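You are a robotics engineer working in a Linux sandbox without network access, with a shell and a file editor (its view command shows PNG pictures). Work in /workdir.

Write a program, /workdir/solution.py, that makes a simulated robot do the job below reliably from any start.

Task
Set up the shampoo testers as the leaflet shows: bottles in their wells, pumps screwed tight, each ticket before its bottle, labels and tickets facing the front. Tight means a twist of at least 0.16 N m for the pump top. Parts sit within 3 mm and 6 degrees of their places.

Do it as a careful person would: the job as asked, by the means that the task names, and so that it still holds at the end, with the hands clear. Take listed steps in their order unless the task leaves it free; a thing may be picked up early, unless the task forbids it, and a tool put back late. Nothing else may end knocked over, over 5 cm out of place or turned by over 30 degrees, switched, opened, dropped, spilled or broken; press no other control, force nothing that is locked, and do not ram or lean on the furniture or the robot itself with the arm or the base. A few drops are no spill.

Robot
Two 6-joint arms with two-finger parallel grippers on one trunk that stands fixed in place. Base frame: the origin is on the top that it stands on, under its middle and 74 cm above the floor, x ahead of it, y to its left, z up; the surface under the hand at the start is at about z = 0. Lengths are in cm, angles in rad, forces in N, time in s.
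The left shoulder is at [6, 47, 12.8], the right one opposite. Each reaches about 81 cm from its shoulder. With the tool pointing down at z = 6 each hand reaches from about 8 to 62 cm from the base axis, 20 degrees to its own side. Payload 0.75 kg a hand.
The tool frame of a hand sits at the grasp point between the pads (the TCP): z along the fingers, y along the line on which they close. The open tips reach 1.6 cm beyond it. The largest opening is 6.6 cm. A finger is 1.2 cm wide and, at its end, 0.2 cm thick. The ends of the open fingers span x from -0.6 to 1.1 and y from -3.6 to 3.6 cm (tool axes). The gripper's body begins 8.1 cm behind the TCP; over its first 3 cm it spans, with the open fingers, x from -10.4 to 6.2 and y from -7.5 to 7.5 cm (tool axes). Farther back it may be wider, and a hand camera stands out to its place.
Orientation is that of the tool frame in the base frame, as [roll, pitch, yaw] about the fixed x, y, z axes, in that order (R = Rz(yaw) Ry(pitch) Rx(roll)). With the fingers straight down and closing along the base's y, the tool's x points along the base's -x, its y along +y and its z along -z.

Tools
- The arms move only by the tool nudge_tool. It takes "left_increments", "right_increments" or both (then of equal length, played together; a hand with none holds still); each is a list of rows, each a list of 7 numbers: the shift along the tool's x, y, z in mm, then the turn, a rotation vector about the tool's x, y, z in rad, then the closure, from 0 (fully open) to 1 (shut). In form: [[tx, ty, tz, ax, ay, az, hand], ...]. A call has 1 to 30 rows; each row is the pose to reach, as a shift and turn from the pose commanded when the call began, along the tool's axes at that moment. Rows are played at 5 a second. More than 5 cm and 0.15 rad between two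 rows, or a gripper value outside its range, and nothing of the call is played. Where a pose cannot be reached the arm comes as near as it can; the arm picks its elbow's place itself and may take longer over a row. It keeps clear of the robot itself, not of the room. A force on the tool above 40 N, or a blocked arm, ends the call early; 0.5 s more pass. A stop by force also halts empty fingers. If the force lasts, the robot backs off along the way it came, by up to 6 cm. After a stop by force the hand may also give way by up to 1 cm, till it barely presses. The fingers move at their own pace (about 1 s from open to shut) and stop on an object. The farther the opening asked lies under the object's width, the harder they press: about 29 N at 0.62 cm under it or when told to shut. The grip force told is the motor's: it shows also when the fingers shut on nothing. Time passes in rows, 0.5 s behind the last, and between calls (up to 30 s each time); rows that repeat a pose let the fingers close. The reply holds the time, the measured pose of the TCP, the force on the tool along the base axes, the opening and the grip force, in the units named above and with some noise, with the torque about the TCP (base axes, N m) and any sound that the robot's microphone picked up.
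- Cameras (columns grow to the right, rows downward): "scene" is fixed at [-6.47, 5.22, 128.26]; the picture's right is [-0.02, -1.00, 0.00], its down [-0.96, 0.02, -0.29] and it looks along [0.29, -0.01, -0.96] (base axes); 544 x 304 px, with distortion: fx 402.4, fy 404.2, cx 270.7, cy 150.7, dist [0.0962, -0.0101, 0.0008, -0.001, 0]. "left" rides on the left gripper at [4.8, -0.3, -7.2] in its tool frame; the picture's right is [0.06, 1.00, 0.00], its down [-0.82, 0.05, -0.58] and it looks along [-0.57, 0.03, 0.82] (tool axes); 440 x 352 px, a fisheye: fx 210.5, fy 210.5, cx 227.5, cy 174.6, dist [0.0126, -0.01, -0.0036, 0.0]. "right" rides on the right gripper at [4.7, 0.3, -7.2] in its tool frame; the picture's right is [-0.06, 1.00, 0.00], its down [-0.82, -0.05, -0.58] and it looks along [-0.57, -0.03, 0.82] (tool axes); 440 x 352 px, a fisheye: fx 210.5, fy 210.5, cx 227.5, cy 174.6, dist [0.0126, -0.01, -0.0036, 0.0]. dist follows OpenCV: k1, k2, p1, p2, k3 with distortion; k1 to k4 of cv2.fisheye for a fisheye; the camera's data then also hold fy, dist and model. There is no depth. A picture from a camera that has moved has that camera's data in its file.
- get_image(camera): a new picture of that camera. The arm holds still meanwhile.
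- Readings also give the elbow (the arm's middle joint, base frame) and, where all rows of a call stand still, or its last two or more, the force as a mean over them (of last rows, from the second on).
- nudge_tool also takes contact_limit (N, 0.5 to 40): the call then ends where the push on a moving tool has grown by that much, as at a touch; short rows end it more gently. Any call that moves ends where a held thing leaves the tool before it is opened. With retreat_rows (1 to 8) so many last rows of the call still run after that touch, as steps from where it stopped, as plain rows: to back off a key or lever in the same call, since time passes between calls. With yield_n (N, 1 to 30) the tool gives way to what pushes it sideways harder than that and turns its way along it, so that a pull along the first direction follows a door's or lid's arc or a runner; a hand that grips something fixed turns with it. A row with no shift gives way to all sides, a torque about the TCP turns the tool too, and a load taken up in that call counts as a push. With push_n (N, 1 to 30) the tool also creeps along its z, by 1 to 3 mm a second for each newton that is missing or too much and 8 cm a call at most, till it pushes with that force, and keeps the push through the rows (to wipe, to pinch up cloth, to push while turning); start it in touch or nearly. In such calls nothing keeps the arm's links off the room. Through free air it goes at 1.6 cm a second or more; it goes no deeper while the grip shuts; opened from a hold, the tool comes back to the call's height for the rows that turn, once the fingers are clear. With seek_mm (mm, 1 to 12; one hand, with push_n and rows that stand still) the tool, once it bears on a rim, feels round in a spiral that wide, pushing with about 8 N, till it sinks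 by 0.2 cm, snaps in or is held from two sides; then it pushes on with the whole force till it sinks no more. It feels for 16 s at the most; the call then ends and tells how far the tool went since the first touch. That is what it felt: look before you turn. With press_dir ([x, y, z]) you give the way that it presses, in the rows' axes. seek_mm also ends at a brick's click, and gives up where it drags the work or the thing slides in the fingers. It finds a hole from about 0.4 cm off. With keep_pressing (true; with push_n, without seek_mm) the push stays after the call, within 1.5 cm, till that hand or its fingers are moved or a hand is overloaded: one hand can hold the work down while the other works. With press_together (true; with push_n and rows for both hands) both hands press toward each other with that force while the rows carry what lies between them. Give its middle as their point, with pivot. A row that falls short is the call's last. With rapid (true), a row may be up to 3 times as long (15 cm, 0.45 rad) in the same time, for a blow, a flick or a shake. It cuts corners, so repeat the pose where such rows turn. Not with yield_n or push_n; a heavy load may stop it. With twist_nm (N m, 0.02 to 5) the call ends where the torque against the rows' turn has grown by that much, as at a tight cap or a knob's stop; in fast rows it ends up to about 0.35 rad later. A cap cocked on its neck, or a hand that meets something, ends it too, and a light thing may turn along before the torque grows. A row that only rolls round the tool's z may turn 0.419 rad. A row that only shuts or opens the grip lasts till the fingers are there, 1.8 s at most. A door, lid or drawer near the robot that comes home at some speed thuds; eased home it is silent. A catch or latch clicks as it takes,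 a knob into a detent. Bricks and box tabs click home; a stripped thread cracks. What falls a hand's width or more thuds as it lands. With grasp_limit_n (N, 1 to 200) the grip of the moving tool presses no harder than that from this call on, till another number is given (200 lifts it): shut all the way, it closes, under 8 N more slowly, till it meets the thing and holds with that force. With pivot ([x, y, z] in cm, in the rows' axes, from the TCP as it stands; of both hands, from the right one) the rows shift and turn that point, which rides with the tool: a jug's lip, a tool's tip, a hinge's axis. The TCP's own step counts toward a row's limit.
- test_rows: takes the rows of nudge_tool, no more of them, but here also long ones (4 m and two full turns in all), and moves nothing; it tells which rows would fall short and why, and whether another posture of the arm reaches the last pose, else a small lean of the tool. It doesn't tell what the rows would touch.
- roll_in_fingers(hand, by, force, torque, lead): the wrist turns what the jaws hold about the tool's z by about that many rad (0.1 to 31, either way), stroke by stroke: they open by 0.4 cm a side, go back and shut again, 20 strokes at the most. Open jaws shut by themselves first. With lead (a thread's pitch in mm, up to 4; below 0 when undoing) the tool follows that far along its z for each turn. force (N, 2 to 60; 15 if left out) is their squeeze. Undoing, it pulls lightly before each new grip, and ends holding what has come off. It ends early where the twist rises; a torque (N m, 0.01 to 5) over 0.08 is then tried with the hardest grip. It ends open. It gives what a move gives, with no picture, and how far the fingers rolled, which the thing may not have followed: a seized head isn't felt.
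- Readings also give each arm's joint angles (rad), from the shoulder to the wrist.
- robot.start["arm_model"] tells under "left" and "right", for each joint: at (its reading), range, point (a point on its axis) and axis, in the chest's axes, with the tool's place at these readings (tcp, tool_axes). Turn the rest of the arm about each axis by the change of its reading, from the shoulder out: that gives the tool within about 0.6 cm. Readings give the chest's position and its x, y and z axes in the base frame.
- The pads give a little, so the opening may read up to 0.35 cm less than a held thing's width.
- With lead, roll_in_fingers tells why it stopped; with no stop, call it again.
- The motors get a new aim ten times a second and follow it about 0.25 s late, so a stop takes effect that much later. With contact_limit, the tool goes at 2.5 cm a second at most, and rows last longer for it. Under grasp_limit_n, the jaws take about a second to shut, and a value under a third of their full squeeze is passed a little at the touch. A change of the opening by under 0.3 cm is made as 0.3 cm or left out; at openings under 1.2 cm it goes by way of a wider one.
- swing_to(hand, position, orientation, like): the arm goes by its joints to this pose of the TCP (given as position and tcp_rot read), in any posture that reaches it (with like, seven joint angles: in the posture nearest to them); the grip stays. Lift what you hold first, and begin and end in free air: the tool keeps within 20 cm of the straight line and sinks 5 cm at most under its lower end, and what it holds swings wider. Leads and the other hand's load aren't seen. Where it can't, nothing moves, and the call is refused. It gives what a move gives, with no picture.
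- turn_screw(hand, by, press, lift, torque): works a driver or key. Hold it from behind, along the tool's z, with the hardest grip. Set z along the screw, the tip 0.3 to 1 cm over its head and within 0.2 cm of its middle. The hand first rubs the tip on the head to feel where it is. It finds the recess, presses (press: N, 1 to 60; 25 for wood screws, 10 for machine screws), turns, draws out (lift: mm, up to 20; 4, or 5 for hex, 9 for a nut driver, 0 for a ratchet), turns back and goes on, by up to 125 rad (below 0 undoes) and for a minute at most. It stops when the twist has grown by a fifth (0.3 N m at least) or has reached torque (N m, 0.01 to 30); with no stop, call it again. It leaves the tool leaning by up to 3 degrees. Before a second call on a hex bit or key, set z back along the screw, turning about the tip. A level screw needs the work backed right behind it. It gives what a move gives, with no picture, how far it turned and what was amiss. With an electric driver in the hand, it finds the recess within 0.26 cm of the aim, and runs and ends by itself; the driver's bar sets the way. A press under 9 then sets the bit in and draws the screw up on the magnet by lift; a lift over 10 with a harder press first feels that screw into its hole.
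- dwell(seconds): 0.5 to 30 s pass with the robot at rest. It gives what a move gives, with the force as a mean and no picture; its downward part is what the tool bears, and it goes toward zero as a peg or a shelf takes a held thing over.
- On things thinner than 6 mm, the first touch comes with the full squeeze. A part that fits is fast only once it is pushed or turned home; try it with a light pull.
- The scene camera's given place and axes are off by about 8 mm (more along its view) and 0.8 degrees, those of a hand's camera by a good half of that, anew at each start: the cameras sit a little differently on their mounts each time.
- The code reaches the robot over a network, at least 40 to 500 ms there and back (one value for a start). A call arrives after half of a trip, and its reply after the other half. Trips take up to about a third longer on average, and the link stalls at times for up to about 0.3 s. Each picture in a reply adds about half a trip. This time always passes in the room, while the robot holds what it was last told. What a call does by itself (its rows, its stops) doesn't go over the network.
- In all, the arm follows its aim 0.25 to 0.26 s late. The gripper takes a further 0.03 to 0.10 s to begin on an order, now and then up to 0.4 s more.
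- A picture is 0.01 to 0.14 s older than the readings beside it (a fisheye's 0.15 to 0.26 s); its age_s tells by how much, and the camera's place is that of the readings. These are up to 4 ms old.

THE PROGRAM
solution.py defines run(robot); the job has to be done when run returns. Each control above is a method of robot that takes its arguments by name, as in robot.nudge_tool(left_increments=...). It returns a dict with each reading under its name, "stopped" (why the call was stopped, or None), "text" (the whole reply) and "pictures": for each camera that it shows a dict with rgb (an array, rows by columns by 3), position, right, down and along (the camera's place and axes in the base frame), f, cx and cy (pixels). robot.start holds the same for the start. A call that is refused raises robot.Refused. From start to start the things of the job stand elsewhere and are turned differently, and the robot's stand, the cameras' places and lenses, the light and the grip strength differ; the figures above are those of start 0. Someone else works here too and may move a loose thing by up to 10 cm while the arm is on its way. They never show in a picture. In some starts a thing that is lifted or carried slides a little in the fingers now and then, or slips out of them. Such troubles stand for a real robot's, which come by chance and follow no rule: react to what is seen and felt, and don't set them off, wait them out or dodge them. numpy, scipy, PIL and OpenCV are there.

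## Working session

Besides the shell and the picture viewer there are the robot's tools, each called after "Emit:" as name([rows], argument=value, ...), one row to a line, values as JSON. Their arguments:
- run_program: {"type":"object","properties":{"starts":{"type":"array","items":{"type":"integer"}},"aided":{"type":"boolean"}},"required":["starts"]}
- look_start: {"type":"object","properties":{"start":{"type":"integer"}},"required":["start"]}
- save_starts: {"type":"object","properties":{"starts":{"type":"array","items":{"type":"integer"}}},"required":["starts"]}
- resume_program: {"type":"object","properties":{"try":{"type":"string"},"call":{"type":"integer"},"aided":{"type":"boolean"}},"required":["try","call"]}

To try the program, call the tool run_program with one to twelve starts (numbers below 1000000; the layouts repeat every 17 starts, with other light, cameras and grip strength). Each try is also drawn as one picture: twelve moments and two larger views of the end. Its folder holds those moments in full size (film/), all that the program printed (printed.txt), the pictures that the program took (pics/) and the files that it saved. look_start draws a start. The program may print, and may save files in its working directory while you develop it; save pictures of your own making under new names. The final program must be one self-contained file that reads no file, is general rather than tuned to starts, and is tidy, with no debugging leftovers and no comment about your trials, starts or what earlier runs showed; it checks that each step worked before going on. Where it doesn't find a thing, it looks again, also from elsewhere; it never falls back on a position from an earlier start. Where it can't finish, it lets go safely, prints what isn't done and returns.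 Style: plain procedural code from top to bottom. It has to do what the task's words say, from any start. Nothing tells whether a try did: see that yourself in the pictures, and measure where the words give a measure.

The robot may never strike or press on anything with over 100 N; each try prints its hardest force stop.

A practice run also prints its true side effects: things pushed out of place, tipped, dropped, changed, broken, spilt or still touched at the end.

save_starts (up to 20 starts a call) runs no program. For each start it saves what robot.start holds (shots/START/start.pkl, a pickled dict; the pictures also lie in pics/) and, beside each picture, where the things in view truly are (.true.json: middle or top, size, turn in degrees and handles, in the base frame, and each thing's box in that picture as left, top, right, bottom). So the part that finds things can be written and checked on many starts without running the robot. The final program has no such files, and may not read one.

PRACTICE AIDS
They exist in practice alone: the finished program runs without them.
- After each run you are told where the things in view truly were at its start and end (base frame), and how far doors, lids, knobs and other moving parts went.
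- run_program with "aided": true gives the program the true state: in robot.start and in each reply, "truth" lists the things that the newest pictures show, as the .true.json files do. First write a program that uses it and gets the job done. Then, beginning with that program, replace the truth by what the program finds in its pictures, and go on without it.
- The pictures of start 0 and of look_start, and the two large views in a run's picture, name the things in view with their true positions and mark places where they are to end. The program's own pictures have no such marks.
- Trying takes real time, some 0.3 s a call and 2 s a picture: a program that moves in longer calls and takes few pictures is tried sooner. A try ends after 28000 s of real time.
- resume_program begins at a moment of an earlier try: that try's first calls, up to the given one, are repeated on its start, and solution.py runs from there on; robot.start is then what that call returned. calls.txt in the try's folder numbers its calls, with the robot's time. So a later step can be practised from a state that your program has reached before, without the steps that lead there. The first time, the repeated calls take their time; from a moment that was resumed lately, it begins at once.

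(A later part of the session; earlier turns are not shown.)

```bash
cd /workdir && cat src/a_geo.py src/b_shapes.py src/c_arm.py src/d_belief.py
```

```text
from itertools import permutations

import cv2
import numpy as np
from scipy.spatial.transform import Rotation

inv = np.linalg.inv
norm = np.linalg.norm
rad = np.radians


# ---------------------------------------------------------------- poses

def rx(a):
    c, s = np.cos(a), np.sin(a)
    return np.array([[1, 0, 0], [0, c, -s], [0, s, c]])


def ry(a):
    c, s = np.cos(a), np.sin(a)
    return np.array([[c, 0, s], [0, 1, 0], [-s, 0, c]])


def rz(a):
    c, s = np.cos(a), np.sin(a)
    return np.array([[c, -s, 0], [s, c, 0], [0, 0, 1]])


def pose(R=np.eye(3), p=(0, 0, 0)):
    T = np.eye(4)
    T[:3, :3], T[:3, 3] = R, p
    return T


def shift(x=0, y=0, z=0):
    return pose(p=(x, y, z))


def flat_pose(x, y, yaw, z=0):
    return pose(rz(yaw), (x, y, z))


def apply(T, points):
    return np.asarray(points, float) @ T[:3, :3].T + T[:3, 3]


def turn(vector):
    return cv2.Rodrigues(np.asarray(vector, float))[0]


def turn_of(R):
    return Rotation.from_matrix(R[:3, :3]).as_rotvec()


def yaw_of(T):
    return np.arctan2(T[1, 0], T[0, 0])


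def wrap(a):
    return (a + np.pi) % (2 * np.pi) - np.pi


def unit(v):
    return v / (norm(v, axis=-1, keepdims=True) + 1e-12)


def step_pose(v):
    """The pose for six numbers: a shift and a rotation vector."""
    return pose(turn(v[3:]), v[:3])


def pose_step(T):
    return np.r_[T[:3, 3], turn_of(T)]


def adjoint(T):
    """Turns a small step in the frame T into one in the base frame."""
    A = np.zeros((6, 6))
    A[:3, :3] = A[3:, 3:] = T[:3, :3]
    A[:3, 3:] = np.cross(T[:3, 3], T[:3, :3].T).T
    return A


def between(A, B, s):
    return pose(A[:3, :3] @ turn(s * turn_of(A[:3, :3].T @ B[:3, :3])),
                A[:3, 3] + s * (B[:3, 3] - A[:3, 3]))


def apart(A, B):
    """Distance and angle between two poses."""
    cos = (np.trace(A[:3, :3].T @ B[:3, :3]) - 1) / 2
    return norm(A[:3, 3] - B[:3, 3]), np.arccos(np.clip(cos, -1, 1))


# ---------------------------------------------------------------- shapes (cm)
# A shape is a set of convex solids and of outlines marked on their faces. Each edge carries
# the change of colour that is met on crossing it inwards. The front of a thing is its -y.

LIGHTER = np.ones(3) / 3
DARKER = -LIGHTER
WHITER = LIGHTER + [1, 0, -1]
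HUES = {'fig': np.array([.4, -1, .6]), 'olive': np.array([-.2, 1, -.8]),
        'almond': np.array([.8, 0, -.8])}

STAND_TOP, WELL_PITCH, WELL_Y, SLOT_Y = 3.4, 9.5, 1.75, -4.65
WELL_FLOOR, SLOT_FLOOR = 0.8, 1.6
BOTTLE_TOP, TICKET_TOP, COLLAR_RADIUS, TUBE_TIP = 10.5, 5.2, 1.55, -8.2
REST_PITCH, REST_FLOOR = 7.5, 0.5


def ring(hx, hy, r, z, x=0, y=0, n=6):
    """Corners of a level rectangle of these half sizes, rounded with the radius r."""
    angle = (np.arange(4)[:, None] + (np.arange(n) + .5) / n).ravel() * np.pi / 2
    sx, sy = np.repeat([1, -1, -1, 1], n), np.repeat([1, 1, -1, -1], n)
    return np.c_[x + sx * (hx - r) + r * np.cos(angle), y + sy * (hy - r) + r * np.sin(angle),
                 np.full(4 * n, z)]


def circle(r, z, x=0, y=0):
    return ring(r, r, r, z, x, y)


def rectangle(hx, hy, z, x=0, y=0):
    return ring(hx, hy, 0, z, x, y, 1)


def edge_samples(a, b, face1, face2, inward, contrast, marked, spacing):
    length = norm(b - a, axis=1)
    count = np.maximum(1, np.round(length / spacing)).astype(int)
    i = np.repeat(np.arange(len(a)), count)
    along = (np.arange(len(i)) - (np.cumsum(count) - count)[i] + .5) / count[i]
    return dict(point=a[i] + (b - a)[i] * along[:, None], tangent=unit(b - a)[i],
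                face1=face1[i], face2=face2[i], inward=inward[i], length=(length / count)[i],
                contrast=np.tile(contrast, (len(i), 1)), marked=np.full(len(i), marked))


def solid(rings, contrast, T=np.eye(4), spacing=0.3):
    """A convex solid through a stack of rings."""
    def rows(*arrays):
        return np.concatenate([a.reshape(-1, 3) for a in arrays])

    V = apply(T, np.array(rings))
    W = np.roll(V, -1, 1)
    sides = unit(np.cross(W[1:] - V[:-1], V[1:] - W[:-1]))
    cap = np.tile(T[:3, 2], (1, V.shape[1], 1))
    faces = np.concatenate([-cap, sides, cap])
    face1, face2 = rows(faces[:-1], np.roll(sides, 1, 1)), rows(faces[1:], sides)
    normals = rows(sides, -T[:3, 2], T[:3, 2])
    corners = rows(np.array(rings))
    low, high = corners.min(0), corners.max(0)
    rounding = (high[:2].sum() - corners[:, :2].sum(1).max()) / (2 - np.sqrt(2))
    return dict(edges=edge_samples(rows(V, V[:-1]), rows(W, V[1:]), face1, face2,
                                   -unit(face1 + face2), contrast, False, spacing),
                planes=np.c_[normals, (rows(V) @ normals.T).max(0)],
                box=(T @ shift(*(low + high) / 2), (high - low) / 2, rounding))


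def block(hx, hy, bottom, top, contrast, x=0, y=0, spacing=0.4):
    return solid([rectangle(hx, hy, z, x, y) for z in (bottom, top)], contrast, spacing=spacing)


def marking(outline, contrast, T=np.eye(4), spacing=0.3):
    """An outline on a face, such as the rim of a hole or of a label."""
    V = apply(T, outline)
    W = np.roll(V, -1, 0)
    face = np.tile(T[:3, 2], (len(V), 1))
    return dict(edges=edge_samples(V, W, face, face, unit(np.cross(face, W - V)), contrast,
                                   True, spacing))


def shape(parts):
    out = {key: np.concatenate([p['edges'][key] for p in parts]) for key in parts[0]['edges']}
    out['solids'] = [p['planes'] for p in parts if 'planes' in p]
    out['boxes'] = [p['box'] for p in parts if 'box' in p]
    out['middle'] = (out['point'].min(0) + out['point'].max(0)) / 2
    out['radius'] = norm(out['point'] - out['middle'], axis=1).max()
    return out


def front_face(y):
    return pose(rx(np.pi / 2), (0, y, 0))


LEAFLET_FACE = pose(rx(rad(62)), (0, -9.65, 0))


def make_shapes():
    places = (-1, 0, 1)
    shapes = {
        'stand': shape(
            [block(14.5, 6.2, 0, STAND_TOP, DARKER)]
            + [marking(rectangle(2.36, 2.36, STAND_TOP, k * WELL_PITCH, WELL_Y), DARKER)
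               for k in places]
            + [marking(rectangle(3.16, .24, STAND_TOP, k * WELL_PITCH, SLOT_Y), DARKER)
               for k in places]),
        'rest': shape([block(12, 1.97, 0, 2.2, HUES['almond'])]),
        'holder': shape(
            [block(4, 11.4, 0, .4, WHITER), block(2.2, 11.4, 9.4, 9.8, WHITER)]
            + [block(2.2, .2, .4, 9.4, WHITER, y=y) for y in (-11.2, 11.2)]
            + [marking(circle(.6, 9.8, y=k * 7.55), DARKER) for k in places]),
        'leaflet': shape([solid([rectangle(21, 15, z, y=15) for z in (-.2, 0)], WHITER,
                                LEAFLET_FACE, spacing=1)])}
    pump = [solid([circle(.12, TUBE_TIP), circle(.2, -8.05), circle(.2, -2)], WHITER),
            solid([circle(.2, -2.1), circle(.46, -1.5), circle(.46, .05)], WHITER),
            solid([circle(COLLAR_RADIUS, 0), circle(COLLAR_RADIUS, 1.75), circle(1.43, 1.87)],
                  WHITER),
            solid([circle(1.15, 2.27), circle(1.15, 3.1), circle(.95, 3.3)], WHITER),
            solid([ring(.3, .28, .15, z, n=3) for z in (1, 2.95)], WHITER,
                  pose(rx(np.pi / 2), (0, 0, 2.9)))]
    shapes.update({'pump': shape(pump), 'pump axis': shape(pump[:-1]), 'nozzle': shape(pump[-1:])})
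    for name, hue in HUES.items():
        bottle = [solid([ring(2.05, 2.05, .87, 0), ring(2.16, 2.16, .97, .15),
                         ring(2.16, 2.16, .97, 8.55), ring(2.08, 2.08, 1.05, 8.71),
                         ring(1.2, 1.2, 1.15, 9.65)], hue),
                  solid([circle(1.09, 9.4), circle(1.09, BOTTLE_TOP)], hue),
                  marking(circle(.75, BOTTLE_TOP), DARKER),
                  marking(rectangle(1.41, 2.75, 0, y=5.65), -hue, front_face(-2.17))]
        ticket = [block(3, .15, 0, TICKET_TOP, hue, spacing=.2),
                  marking(rectangle(2.35, 1.03, 0, y=3.48), -hue, front_face(-.16))]
        shapes[name + ' bottle'], shapes[name + ' body'] = shape(bottle), shape(bottle[:-1])
        shapes[name + ' ticket'], shapes[name + ' card'] = shape(ticket), shape(ticket[:-1])
    return shapes


SHAPES = make_shapes()


# ---------------------------------------------------------------- the arms' geometry
# Joints: waist, shoulder, elbow, forearm roll, wrist pitch, wrist roll. The left arm mirrors
# the right one. Only postures with the elbow up and a positive wrist pitch are used.

MIRROR = {'left': -1, 'right': 1}
OTHER = {'left': 'right', 'right': 'left'}
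SHOULDER = {'left': np.array([6, 47, 12.8]), 'right': np.array([6, -47, 12.8])}
UPPER_ARM, FOREARM, WRIST_TO_TCP, ELBOW_KINK = 30.594, 30.0, 19.98, 0.1974
JOINT_LOW = np.array([-1.0, -1.6, 0.38, -2.75, 0.22, -2.8])
JOINT_HIGH = np.array([2.2, 1.15, 2.95, 2.75, 2.1, 2.8])
FULL_OPENING = 6.6
DOWN = ry(np.pi)

# A finger from tip to root: z, half width along x, thickness along y.
FINGER = np.array([[1.6, .55, .25], [-1, 1.35, 1.3], [-4.3, 2.7, 2.45], [-5.6, 2.7, 2.6],
                   [-8, 2, 2.6]])
# Spheres (x, y, z, radius) that fill a finger, and the rest of the hand.
FINGER_SPHERES = np.array([[s * x, y, z, r] for s in (-1, 1) for x, y, z, r in [
    (.4, .12, 1.45, .17), (.48, .25, .85, .28), (.55, .42, .15, .42), (.68, .62, -.8, .62),
    (.95, .85, -2, .85), (1.3, 1.15, -3.5, 1.12), (1.5, 1.35, -5.2, 1.28), (.9, 1.4, -7, 1.3)]])
HAND_SPHERES = np.array(
    [[x, y, -9.1, 1.5] for x in (-.8, .8) for y in np.linspace(-6.3, 6.3, 7)]
    + [[5.2, 0, -7.7, 1.3], [3.3, 0, -8.7, .8], [-1, 0, -11.5, 3.5], [-6, 0, -12.5, 2],
       [-10.4, 0, -11.7, 3.3], [0, 0, -15.5, 4.8], [0, 0, -20, 5.2]])


def links(side, q):
    """The tool's pose, the joints' axes and a point on each axis."""
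    m = MIRROR[side]
    waist = rz(m * q[0])
    elbow = SHOULDER[side] + UPPER_ARM * waist @ ry(q[1] + ELBOW_KINK)[:, 2]
    forearm = waist @ ry(q[1] + q[2])
    wrist = elbow + FOREARM * forearm[:, 2]
    rolled = forearm @ rz(m * q[3])
    R = rolled @ ry(q[4]) @ rz(m * q[5])
    axes = np.array([[0, 0, m], waist[:, 1], waist[:, 1], m * forearm[:, 2], rolled[:, 1],
                     m * R[:, 2]])
    points = np.array([SHOULDER[side], SHOULDER[side], elbow, wrist, wrist, wrist])
    return pose(R, wrist + WRIST_TO_TCP * R[:, 2]), axes, points


def forward(side, q):
    return links(side, q)[0]


def inverse(side, T):
    """The joint angles for a pose of the tool; not-a-number where it is out of reach."""
    m = MIRROR[side]
    wrist = T[:3, 3] - WRIST_TO_TCP * T[:3, 2] - SHOULDER[side]
    cos = (wrist @ wrist - UPPER_ARM ** 2 - FOREARM ** 2) / (2 * UPPER_ARM * FOREARM)
    if abs(cos) > 1:
        return np.full(6, np.nan)
    bend, waist = np.arccos(cos), np.arctan2(wrist[1], wrist[0])
    lean = (np.arctan2(np.hypot(wrist[0], wrist[1]), wrist[2])
            - np.arctan2(FOREARM * np.sin(bend), UPPER_ARM + FOREARM * cos))
    M = (rz(waist) @ ry(lean + bend)).T @ T[:3, :3]
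    return np.array([m * waist, lean - ELBOW_KINK, bend + ELBOW_KINK,
                     m * np.arctan2(M[1, 2], M[0, 2]), np.arccos(np.clip(M[2, 2], -1, 1)),
                     m * np.arctan2(M[2, 1], -M[2, 0])])


def joint_room(q):
    """How far the nearest joint is from the end of its range; below 0 if out of reach."""
    return -1 if np.isnan(q[0]) else np.minimum(q - JOINT_LOW, JOINT_HIGH - q).min()


def hand_spheres(T, opening):
    """Spheres that fill the fingers and the rest of the hand, in this order."""
    finger = FINGER_SPHERES + [0, opening / 2, 0, 0]
    hand = np.concatenate([finger, finger * [1, -1, 1, 1], HAND_SPHERES])
    hand[:, :3] = apply(T, hand[:, :3])
    return hand


def arm_spheres(side, q, opening):
    T, _, points = links(side, q)
    along = np.arange(5)[:, None] / 5
    arm = np.concatenate([points[k] + along * (points[k + 1] - points[k]) for k in (2, 1)])
    radii = [6.5, 5, 3.5, 3.5, 4, 7, 4, 4, 4, 4.5]
    return np.concatenate([hand_spheres(T, opening), np.column_stack([arm, radii])])


# ---------------------------------------------------------------- what the robot believes
# Hands, cameras and things form a tree of poses, kept up to date by one Kalman filter. It also
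# learns how far the joints' readings and the cameras' mounts are off.

nodes = {}
belief = {}
FIXED = 1e-4


def spread(shift_cm, turn_deg):
    """A covariance from standard deviations, given as one value or one for each axis."""
    return np.diag(np.r_[np.ones(3) * shift_cm, np.ones(3) * rad(turn_deg)] ** 2)


def loose_on_top(name_or_pose, shift_cm, turn_deg):
    """The covariance, in its own frame, of a thing that may slide and turn on a level top."""
    T = place(name_or_pose) if isinstance(name_or_pose, str) else name_or_pose
    A = adjoint(pose(T[:3, :3].T))
    return A @ spread((shift_cm, shift_cm, FIXED), (FIXED, FIXED, turn_deg)) @ A.T


def add_node(name, T, covariance, parent=None, kind=None):
    if name not in nodes:
        first = len(belief['P'])
        belief['P'] = np.pad(belief['P'], (0, 6))
        nodes[name] = dict(slot=slice(first, first + 6))
    node, P = nodes[name], belief['P']
    node.update(T=T, parent=parent, kind=kind)
    P[node['slot']], P[:, node['slot']] = 0, 0
    P[node['slot'], node['slot']] = covariance


def forget(name):
    if name in nodes:
        nodes[name]['kind'] = None


def things():
    return [name for name, node in nodes.items() if node['kind']]


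def true_joints(side):
    node = nodes[side + ' arm']
    return node['read'] + node['offsets']


def place(name):
    """The pose in the base frame."""
    if name is None:
        return np.eye(4)
    node = nodes[name]
    if 'offsets' in node:
        return forward(node['side'], true_joints(node['side']))
    return place(node['parent']) @ node['T']


def relative(name, to):
    return inv(place(to)) @ place(name)


def sensitivity(name):
    """How the pose in the base frame follows each number of the filter."""
    if name is None:
        return np.zeros((6, len(belief['P'])))
    node = nodes[name]
    S = sensitivity(node['parent'])
    if 'offsets' in node:
        _, axes, points = links(node['side'], true_joints(node['side']))
        S[:, node['slot']] = np.c_[np.cross(points, axes), axes].T
    else:
        S[:, node['slot']] = adjoint(place(name))
    return S


def relative_sensitivity(name, to):
    return inv(adjoint(place(name))) @ (sensitivity(name) - sensitivity(to))


def uncertainty(name, to=None):
    B = relative_sensitivity(name, to)
    return B @ belief['P'] @ B.T + 1e-12 * np.eye(6)


def loosen(name, covariance):
    slot = nodes[name]['slot']
    belief['P'][slot, slot] += covariance


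def attach(name, parent, covariance):
    """From now on the thing moves with this parent."""
    node, F = nodes[name], np.eye(len(belief['P']))
    F[node['slot']] = relative_sensitivity(name, parent)
    node.update(T=relative(name, parent), parent=parent)
    belief['P'] = F @ belief['P'] @ F.T
    loosen(name, covariance)


def accept(name, to, T, covariance):
    """Takes in a better pose T of one node in the frame of another, with its covariance."""
    B, before = relative_sensitivity(name, to), uncertainty(name, to)
    gain = belief['P'] @ B.T @ inv(before)
    for _ in range(3):
        change = gain @ pose_step(inv(relative(name, to)) @ T)
        for node in nodes.values():
            if 'offsets' in node:
                node['offsets'] = node['offsets'] + change[node['slot']]
            else:
                node['T'] = node['T'] @ step_pose(change[node['slot']])
    P = belief['P'] - gain @ (before - covariance) @ gain.T
    belief['P'] = (P + P.T) / 2


HAND_PLAY = spread(0.05, 0.12)


def reading(reply, side):
    R = Rotation.from_euler('xyz', reply[side + '_tcp_rot']).as_matrix()
    return pose(R, reply[side + '_position'])


def take_readings(reply):
    """Notes where the hands are now; a hand's own small play is new after a longer move."""
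    belief['reply'] = reply
    for side in MIRROR:
        arm, hand, P = nodes[side + ' arm'], nodes[side], belief['P']
        before = place(side)
        joints = inverse(side, reading(reply, side))
        if np.isnan(joints[0]):
            joints = np.delete(reply[side + '_joint angles'], 2)
        arm.update(read=joints, opening=reply[side + '_opening'])
        distance, angle = apart(before, place(side))
        keep = 0.95 * np.exp(-distance / 8 - angle / 0.4)
        hand['T'] = step_pose(keep * pose_step(hand['T']))
        P[hand['slot']] *= keep
        P[:, hand['slot']] *= keep
        loosen(side, (1 - keep ** 2) * HAND_PLAY)


def camera_pose(picture):
    axes = np.array([picture['right'], picture['down'], picture['along']]).T
    return pose(Rotation.from_matrix(axes).as_matrix(), picture['position'])


def begin_belief(start):
    nodes.clear()
    belief.update(P=np.zeros((0, 0)), clutter=[], random=np.random.default_rng(0))
    add_node('scene camera', camera_pose(start['pictures']['scene']), spread((.8, .8, 1.5), .8))
    for side in MIRROR:
        add_node(side + ' arm', None, np.diag(rad([.8, .5, .6, 2.2, 1.8, 2.6]) ** 2))
        nodes[side + ' arm'].update(side=side, offsets=np.zeros(6),
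                                    read=np.delete(start[side + '_joint angles'], 2))
        add_node(side, np.eye(4), HAND_PLAY, side + ' arm')
        mount = inv(reading(start, side)) @ camera_pose(start['pictures'][side])
        add_node(side + ' camera', mount, spread((.3, .3, .7), .4), side)
    take_readings(start)
```

```bash
cd /workdir && cat src/e_match.py src/f_room.py
```

```text
# ---------------------------------------------------------------- matching shapes to pictures

def project(view, X):
    """Pixels of points that are given in the camera's frame."""
    x, y, z, k = X[..., 0], X[..., 1], X[..., 2], view['dist']
    if view['model'] == 'fisheye':
        r = np.hypot(x, y) + 1e-9
        t = np.arctan2(r, z)
        s = np.minimum(t, 1.5) ** 2
        scale = t * (1 + s * (k[0] + s * (k[1] + s * (k[2] + s * k[3])))) / r
        u, v = x * scale, y * scale
    else:
        a, b = x / np.maximum(z, 1e-3), y / np.maximum(z, 1e-3)
        s = np.minimum(a * a + b * b, 2)
        scale = 1 + s * (k[0] + s * (k[1] + s * k[4]))
        u = a * scale + 2 * k[2] * a * b + k[3] * (s + 2 * a * a)
        v = b * scale + k[2] * (s + 2 * b * b) + 2 * k[3] * a * b
    uv = np.stack([view['cx'] + view['f'] * u, view['cy'] + view['fy'] * v], -1)
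    return np.clip(uv, -2000, 2000).astype(np.float32)


def pixels(view, points):
    return project(view, apply(inv(view['pose']), points))


def sample(image, uv, how=cv2.INTER_LINEAR):
    if uv.ndim == 2:
        return sample(image, uv[None], how)[0]
    return cv2.remap(image, uv.astype(np.float32), None, how)


def free_pixels(view, camera):
    """Marks the pixels that show neither the lens's rim nor the robot."""
    mask = np.ones(view['rgb'].shape[:2], np.uint8)
    if view['model'] == 'fisheye':
        rows, columns = np.indices(mask.shape)
        mask[np.hypot(columns - view['cx'], rows - view['cy']) > 1.08 * view['f']] = 0
    for side in MIRROR:
        opening = nodes[side + ' arm']['opening']
        if side == camera:
            z = np.linspace(FINGER[0, 0], FINGER[-1, 0], 25)
            width, depth = (np.interp(-z, -FINGER[:, 0], FINGER[:, k]) for k in (1, 2))
            for sign in (-1, 1):
                corners = np.array([np.c_[s * width, sign * (opening / 2 + t * depth), z]
                                    for s in (-1, 1) for t in (0, 1)])
                uv = pixels(view, apply(place(side), corners)).astype(np.int32)
                for k in range(len(z) - 1):
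                    cv2.fillConvexPoly(mask, cv2.convexHull(uv[:, k:k + 2].reshape(-1, 2)), 0)
        else:
            for sphere in arm_spheres(side, true_joints(side), opening):
                X = apply(inv(view['pose']), sphere[:3])
                if X[2] > 3:
                    size = 1.15 * view['f'] * sphere[3] / norm(X)
                    cv2.circle(mask, tuple(project(view, X).astype(int)), int(size + 1), 0, -1)
    return cv2.erode(mask, np.ones((7, 7), np.uint8), borderValue=0)


TOP_SAMPLES = np.array([[x, y, 0] for x in range(4, 54) for y in range(-42, 42)])


def make_view(picture, camera):
    """A picture made ready for matching: the top's colour is scaled to (1, 1, 1)."""
    view = dict(picture, camera=camera, pose=place(camera + ' camera'), reply=belief['reply'])
    view['mask'] = free_pixels(view, camera)
    image = picture['rgb'].astype(np.float32)
    uv = pixels(view, TOP_SAMPLES)
    seen = sample(image, uv)[sample(view['mask'], uv, cv2.INTER_NEAREST) > 0]
    if len(seen) < 100:
        seen = image[view['mask'] > 0]
    bright = seen[seen.mean(1) >= np.percentile(seen.mean(1), 30)] + 1
    cast = np.median(bright / bright.mean(1, keepdims=True), 0)
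    view['image'] = cv2.GaussianBlur(image / cast / np.median(bright.mean(1)), (0, 0), 0.7)
    soft = cv2.GaussianBlur(view['image'], (0, 0), 1.3)
    weight = (view['mask'] / 8 / (soft.mean(2) + .25))[..., None].astype(np.float32)
    view['slopes'] = [cv2.Sobel(soft, -1, *axis) * weight for axis in ((1, 0), (0, 1))]
    return view


def blocked(eye, points, kind, T):
    """Which lines of sight from the eye to the points pass through this thing."""
    form, back = SHAPES[kind], inv(T)
    eye, points = apply(back, eye), apply(back, points)
    rays = unit(points - eye)
    near = np.flatnonzero(norm(np.cross(form['middle'] - eye, rays), axis=1) < form['radius'])
    hit = np.zeros(len(points), bool)
    for planes in form['solids'] if len(near) else []:
        a = planes[:, :3] @ eye - planes[:, 3] + .02
        b = points[near] @ planes[:, :3].T - planes[:, 3] + .02
        t = a / np.where(a == b, 1e-9, a - b)
        enters = np.where((a > 0) & (b <= 0), t, 0).max(1)
        leaves = np.where((a <= 0) & (b > 0), t, 1).min(1)
        hit[near] |= (enters < leaves) & ~((a > 0) & (b > 0)).any(1)
    return hit


def visible_edges(view, kind, T, others):
    """The samples of the thing's outline and markings that this view should show."""
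    form, eye = SHAPES[kind], view['pose'][:3, 3]
    sight = unit(apply(inv(T), eye) - form['point'])
    facing1, facing2 = (sight * form['face1']).sum(1), (sight * form['face2']).sum(1)
    i = np.flatnonzero(np.where(form['marked'], facing1 > .2, facing1 * facing2 < 0))
    if len(i):
        i = i[sample(view['mask'], pixels(view, apply(T, form['point'][i])), cv2.INTER_NEAREST) > 0]
    outline = ~form['marked'][i, None]
    beside = form['point'][i] - outline * (.03 * form['inward'][i] + 40 * sight[i])
    i = i[~blocked(eye, apply(T, beside), kind, T)]
    for other in others:
        i = i[~blocked(eye, apply(T, form['point'][i]), *other)]
    return i


def edge_geometry(view, kind, T, i):
    """Pixels, inward normals, weights and Jacobians (for a step in the thing's frame)."""
    form, A = SHAPES[kind], inv(view['pose']) @ T
    points = form['point'][i]
    uv = project(view, apply(A, points))
    G = np.stack([project(view, apply(A, points + d)) - uv for d in np.eye(3) / 50], -1) * 50
    tangent = np.einsum('nij,nj->ni', G, form['tangent'][i])
    weight = np.minimum(norm(tangent, axis=1) * form['length'][i], 4) / 4
    normal = unit(tangent)[:, ::-1] * [-1, 1]
    normal *= np.sign(np.einsum('ni,nij,nj->n', normal, G, form['inward'][i]))[:, None]
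    pull = np.einsum('ni,nij->nj', normal, G)
    return uv, normal, weight, np.c_[pull, np.cross(points, pull)]


def reversal(kind, T):
    """How much an edge of reversed contrast counts: a raised pump may be seen against a wall."""
    return .7 * (kind in ('pump', 'pump axis', 'nozzle') and T[2, 3] > 7)


def find_edges(view, uv, normal, contrast, reach, reverse):
    """Offsets along the normals to the likeliest edges, and how clear those are (0 to 1)."""
    step = 0.5
    offsets = np.arange(-reach - 1, reach + 1.01, step)
    line = uv[:, None] + normal[:, None] * offsets[:, None]
    sideways = (normal[:, ::-1] * [-1, 1])[:, None]
    profile = sum(sample(view['image'], line + k * sideways) for k in (-1.5, 0, 1.5)) / 3
    value = np.einsum('nsc,nc->ns', profile, contrast)
    slope = (value[:, 2:] - value[:, :-2]) / (2 * step)
    slope = np.maximum(slope, -reverse * slope)
    peak = ((slope[:, 1:-1] >= slope[:, :-2]) & (slope[:, 1:-1] > slope[:, 2:])
            & (sample(view['mask'], line[:, 2:-2], cv2.INTER_NEAREST) > 0))
    strength = peak * np.maximum(slope[:, 1:-1], 0) / (profile.mean(2)[:, 2:-2] + .25)
    offsets = offsets[2:-2]
    j = (strength / (strength + .06) * np.exp(-.8 * (offsets / reach) ** 2)).argmax(1)
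    k = np.arange(len(j))
    a, b, c = slope[k, j], slope[k, j + 1], slope[k, j + 2]
    fraction = np.clip(.5 * (a - c) / np.minimum(a - 2 * b + c, -1e-9), -.5, .5)
    return offsets[j] + step * fraction, strength[k, j] ** 2 / (strength[k, j] ** 2 + .02 ** 2)


def edge_scores(views, kind, T, others, steps):
    """How well the edges fit for each of these steps away from the pose T."""
    form, total = SHAPES[kind], np.zeros(len(steps))
    turns = Rotation.from_rotvec(steps[:, 3:]).as_matrix()
    for view in views:
        i = visible_edges(view, kind, T, others)
        i = i[::1 + len(i) // 160]
        if len(i):
            _, normal, weight, _ = edge_geometry(view, kind, T, i)
            moved = form['point'][i] @ turns.transpose(0, 2, 1) + steps[:, None, :3]
            uv = project(view, apply(inv(view['pose']) @ T, moved))
            response = sum(np.einsum('snc,nc->sn', sample(view['slopes'][k], uv),
                                     form['contrast'][i] * normal[:, k, None]) for k in (0, 1))
            response = np.maximum(response, -reversal(kind, T) * response) if reversal(kind, T) else response
            total += response / (abs(response) + .04) @ weight
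    return total


def search_widely(views, kind, T, covariance, others, tries):
    """The best of many poses drawn from the uncertainty, narrowed down round by round."""
    random = np.random.default_rng(0)
    values, vectors = np.linalg.eigh(covariance)
    root = vectors * np.sqrt(np.maximum(values, 0))
    best = np.zeros((1, 6))
    for scale in (1.2, .6, .35, .2, .1):
        draws = np.repeat(best, tries // len(best), 0)
        draws = np.r_[best, draws + scale * random.normal(size=draws.shape)]
        scores = edge_scores(views, kind, T, others, draws @ root.T)
        scores -= .004 * abs(scores).max() * (draws ** 2).sum(1)
        best = draws[np.argsort(-scores)[:6]]
        tries = max(tries // 2, 180)
    return root @ best[0]


MATCH_FLOOR = spread(0.03, 0.15)


def match(views, kind, T, covariance, others=()):
    """Fits a thing's pose to the views, given a guess and its covariance.

    Returns the pose, its covariance, the share of the edges that were found and their amount."""
    covariance = covariance + 1e-10 * np.eye(6)
    form, doubt, shown = SHAPES[kind], 0, []
    for view in views:
        i = visible_edges(view, kind, T, others)
        if len(i) >= 8:
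            J = edge_geometry(view, kind, T, i)[3]
            doubt = max(doubt, np.sqrt(np.einsum('ni,ij,nj->n', J, covariance, J).mean()))
            shown.append(view)
    nothing = dict(T=T, covariance=covariance, quality=0, amount=0)
    if not shown:
        return nothing
    change = np.zeros(6)
    if doubt > 1.5:
        tries = int(np.clip(200 * doubt, 400, 2400))
        change = search_widely(shown, kind, T, covariance, others, tries)
    for reach in (5, 4, 3, 2, 2) if doubt > 1.5 else (4, 3, 2, 2):
        found = []
        for view in shown:
            guess = T @ step_pose(change)
            i = visible_edges(view, kind, guess, others)
            if len(i):
                uv, normal, weight, J = edge_geometry(view, kind, guess, i)
                found.append((J, weight) + find_edges(view, uv, normal, form['contrast'][i], reach,
                                                      reversal(kind, T)))
        if not found:
            return nothing
        J, weight, offset, clear = (np.concatenate(column) for column in zip(*found))
        target = offset + J @ change
        for _ in range(4):
            w = weight * clear / (1 + ((target - J @ change) / (reach / 4)) ** 2)
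            H = J.T @ (J * w[:, None])
            damp = np.eye(6) - H @ inv(H + inv(MATCH_FLOOR))
            after = inv(inv(covariance) + damp @ H)
            change = after @ damp @ (J.T @ (w * target))
    quality = (weight * clear) @ (abs(target - J @ change) < 1) / weight.sum()
    return dict(T=T @ step_pose(change), covariance=(after + after.T) / 2, quality=quality,
                amount=weight.sum())


def surroundings(but=()):
    return [(nodes[name]['kind'], place(name)) for name in things() if name not in but]


def track(view, name, least=0.5, slack=None):
    """Matches a known thing in a new view and learns from it if it is there. Returns the fit.

    If it fits poorly, it may have moved by as much as the covariance slack allows."""
    camera = view['camera'] + ' camera'
    view['pose'] = place(camera)
    kind, T, others = nodes[name]['kind'], place(name), surroundings([name])
    fit = match([view], kind, T, uncertainty(name, camera), others)
    if slack is not None and fit['quality'] < .85 and fit['amount'] >= 12:
        moved = match([view], kind, T, uncertainty(name, camera) + slack, others)
        if moved['quality'] > max(fit['quality'] + .08, least):
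            loosen(name, slack)
            fit = moved
    fit['good'] = fit['quality'] >= least and fit['amount'] >= 12
    if fit['good']:
        accept(name, camera, inv(view['pose']) @ fit['T'], fit['covariance'])
        view['pose'] = place(camera)
    return fit


# ---------------------------------------------------------------- free room and paths
# A path is a list of joint vectors. Obstacles are boxes with rounded upright edges.

ROBOT_BOXES = [(shift(*centre), np.array([r, r, height]), r) for centre, r, height in [
    ((0, 0, 0), 4.5, 120), ((0, 0, 0), 5.5, 5), ((6, 47, 0), 11, 2.5), ((6, -47, 0), 11, 2.5),
    ((6, 47, 0), 7, 8), ((6, -47, 0), 7, 8)]]
PARKED = {side: pose(DOWN, (20, -45 * MIRROR[side], 27)) for side in MIRROR}


def room_of(boxes):
    frames, half, rounding = (np.array(column) for column in zip(*boxes))
    half[:, :2] -= rounding[:, None]
    return dict(back=inv(frames)[:, :3], half=half, rounding=rounding)


def boxes_of(names):
    return [(place(name) @ local, half, r) for name in names
            for local, half, r in SHAPES[nodes[name]['kind']]['boxes']]


def obstacles(side, but=()):
    """All that this arm could meet, but for the named things and what it holds itself."""
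    boxes = ROBOT_BOXES + belief['clutter'] + boxes_of(
        name for name in things() if name not in but and nodes[name]['parent'] != side)
    other = OTHER[side]
    arm = arm_spheres(other, inverse(other, PARKED[other]), FULL_OPENING)
    return dict(room_of(boxes), arm=arm[-14:])


def gaps(spheres, room):
    """The distance of each sphere from the nearest box."""
    local = room['back'][:, :, :3] @ spheres[:, :3].T + room['back'][:, :, 3:]
    x, y, z = (abs(local) - room['half'][:, :, None]).transpose(1, 0, 2)
    across = (np.hypot(np.maximum(x, 0), np.maximum(y, 0)) + np.minimum(np.maximum(x, y), 0)
              - room['rounding'][:, None])
    distance = (np.hypot(np.maximum(across, 0), np.maximum(z, 0))
                + np.minimum(np.maximum(across, z), 0))
    return distance.min(0) - spheres[:, 3]


def filling(kind):
    """Spheres that fill a thing."""
    if 'pump' in kind:
        return np.array([[0, 0, z, .2] for z in np.linspace(TUBE_TIP + .2, -2, 8)]
                        + [[0, 0, -1, .46], [0, 0, .9, 1.55], [0, 0, 2.4, 1.15], [0, -2.6, 2.9, .35]])
    if 'bottle' in kind:
        return np.array([[x, y, z, 1] for x in (-1.16, 1.16) for y in (-1.16, 1.16)
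                         for z in (1, 2.7, 4.4, 6, 7.6)] + [[0, 0, 9.4, 1.1]])
    return np.array([[x, 0, z, .15] for x in np.linspace(-2.85, 2.85, 7)
                     for z in np.linspace(.15, 5.05, 6)])


def load_of(side):
    return next((name for name in things() if nodes[name]['parent'] == side), None)


def load_spheres(side):
    """The held thing's spheres in the tool's frame, or None."""
    name = load_of(side)
    if name:
        spheres = filling(nodes[name]['kind'])
        return np.c_[apply(nodes[name]['T'], spheres[:, :3]), spheres[:, 3]]


def clearance(side, q, opening, room, load=None):
    """The least gap round the arm. Fingertips and load may come close to the top."""
    spheres = np.delete(arm_spheres(side, q, opening), -5, 0)
    tips = 2 * len(FINGER_SPHERES)
    spheres[tips:, 3] += 0.4
    low = spheres[:, 2] - spheres[:, 3]
    least = min(5 * low[:tips].min(), low[tips:].min(),
                (norm(spheres[tips:, None, :3] - room['arm'][:, :3], axis=2)
                 - spheres[tips:, 3:] - room['arm'][:, 3]).min() - 4)
    if load is not None:
        load = np.c_[apply(forward(side, q), load[:, :3]), load[:, 3]]
        least = min(least, (load[:, 2] - load[:, 3]).min() + 1)
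        spheres = np.r_[spheres, load]
    return min(gaps(spheres, room).min(), least)


def within_range(path):
    """No joint gets out of its range, or farther out of it than it begins."""
    return min(joint_room(q) for q in path) >= min(0, joint_room(path[0]) - .01)


def path_is_clear(side, path, opening, room, load, margin):
    """The margin is eased at an end of the path that lies nearer than that to something."""
    if not within_range(path):
        return False
    ends = [clearance(side, path[k], opening, room, load) for k in (0, -1)]
    lowest = min(forward(side, path[k])[2, 3] for k in (0, -1)) - .5
    for k in np.random.default_rng(0).permutation(len(path)):
        need = min(margin, ends[0] - .15 + .12 * k, ends[1] - .15 + .12 * (len(path) - 1 - k))
        if (clearance(side, path[k], opening, room, load) < need
                or forward(side, path[k])[2, 3] < min(lowest, 15)):
            return False
    return True


def joint_line(a, b):
    return list(np.linspace(a, b, 2 + int(abs((b - a) * [1, 1, .8, .5, .5, .3]).max() / .03)))


def straight(side, A, B):
    distance, angle = apart(A, B)
    return [inverse(side, between(A, B, s))
            for s in np.linspace(0, 1, 2 + int(max(distance / 1.2, angle / .08)))]


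def is_smooth(path):
    path = np.array(path)
    return not np.isnan(path).any() and abs(np.diff(path, axis=0)).max() < .5


def level_carry(side, A, B, long_way):
    """A path on which the tool turns about the vertical alone, so that a load stays upright."""
    angle = yaw_of(B @ inv(A))
    angle -= long_way * 2 * np.pi * np.sign(angle)
    end = pose(rz(angle) @ A[:3, :3], B[:3, 3])
    count = 2 + int(max(norm(B[:3, 3] - A[:3, 3]) / 1.5, abs(angle) / .08))
    return [inverse(side, pose(between(end, B, s)[:3, :3] @ end[:3, :3].T @ rz(s * angle) @ A[:3, :3],
                               A[:3, 3] + s * (B[:3, 3] - A[:3, 3])))
            for s in np.linspace(0, 1, count)]


def ways_out(side, q):
    """Paths that lead away from a posture: up, up and towards the shoulder, or back and up."""
    T = forward(side, q)
    inward = unit((SHOULDER[side] - T[:3, 3]) * [1, 1, 0])
    paths = [[q]]
    for back, height in ((0, 4), (0, 9), (7, 0), (7, 7), (0, 15), (0, 21)):
        if back and T[2, 2] < -.97:
            continue
        corner = T @ shift(z=-back)
        for lean in (0, .3, .7, 1.2):
            path = straight(side, T, corner)[:-1] if back else []
            path += straight(side, corner, shift(*height * (lean * inward + [0, 0, 1])) @ corner)
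            if is_smooth(path) and within_range(path):
                paths.append(path)
                break
    return paths


def find_path(side, a, b, opening, room, load=None, upright=False, margin=1.5):
    """A clear path between two postures, or None."""
    def crossings(p, q):
        if upright:
            return [level_carry(side, forward(side, p), forward(side, q), way) for way in (0, 1)]
        high = np.r_[(p[0] + q[0]) / 2, -.1, 1.45, 0, 1.5, (p[5] + q[5]) / 2]
        higher = np.r_[(p[0] + q[0]) / 2, -.5, 1.6, 0, 1.2, (p[5] + q[5]) / 2]
        return [joint_line(p, q)] + [joint_line(p, via) + joint_line(via, q)[1:]
                                     for via in (high, higher)]

    pairs = [(up, down[::-1]) for up in ways_out(side, a) for down in ways_out(side, b)]
    pairs.sort(key=lambda pair: len(pair[0]) + len(pair[1]))
    for least in (margin, margin / 2):
        for up, down in pairs:
            for across in crossings(up[-1], down[0]):
                path = up[:-1] + across + down[1:]
                if is_smooth(path) and path_is_clear(side, path, opening, room, load, least):
                    return path
    return None
```

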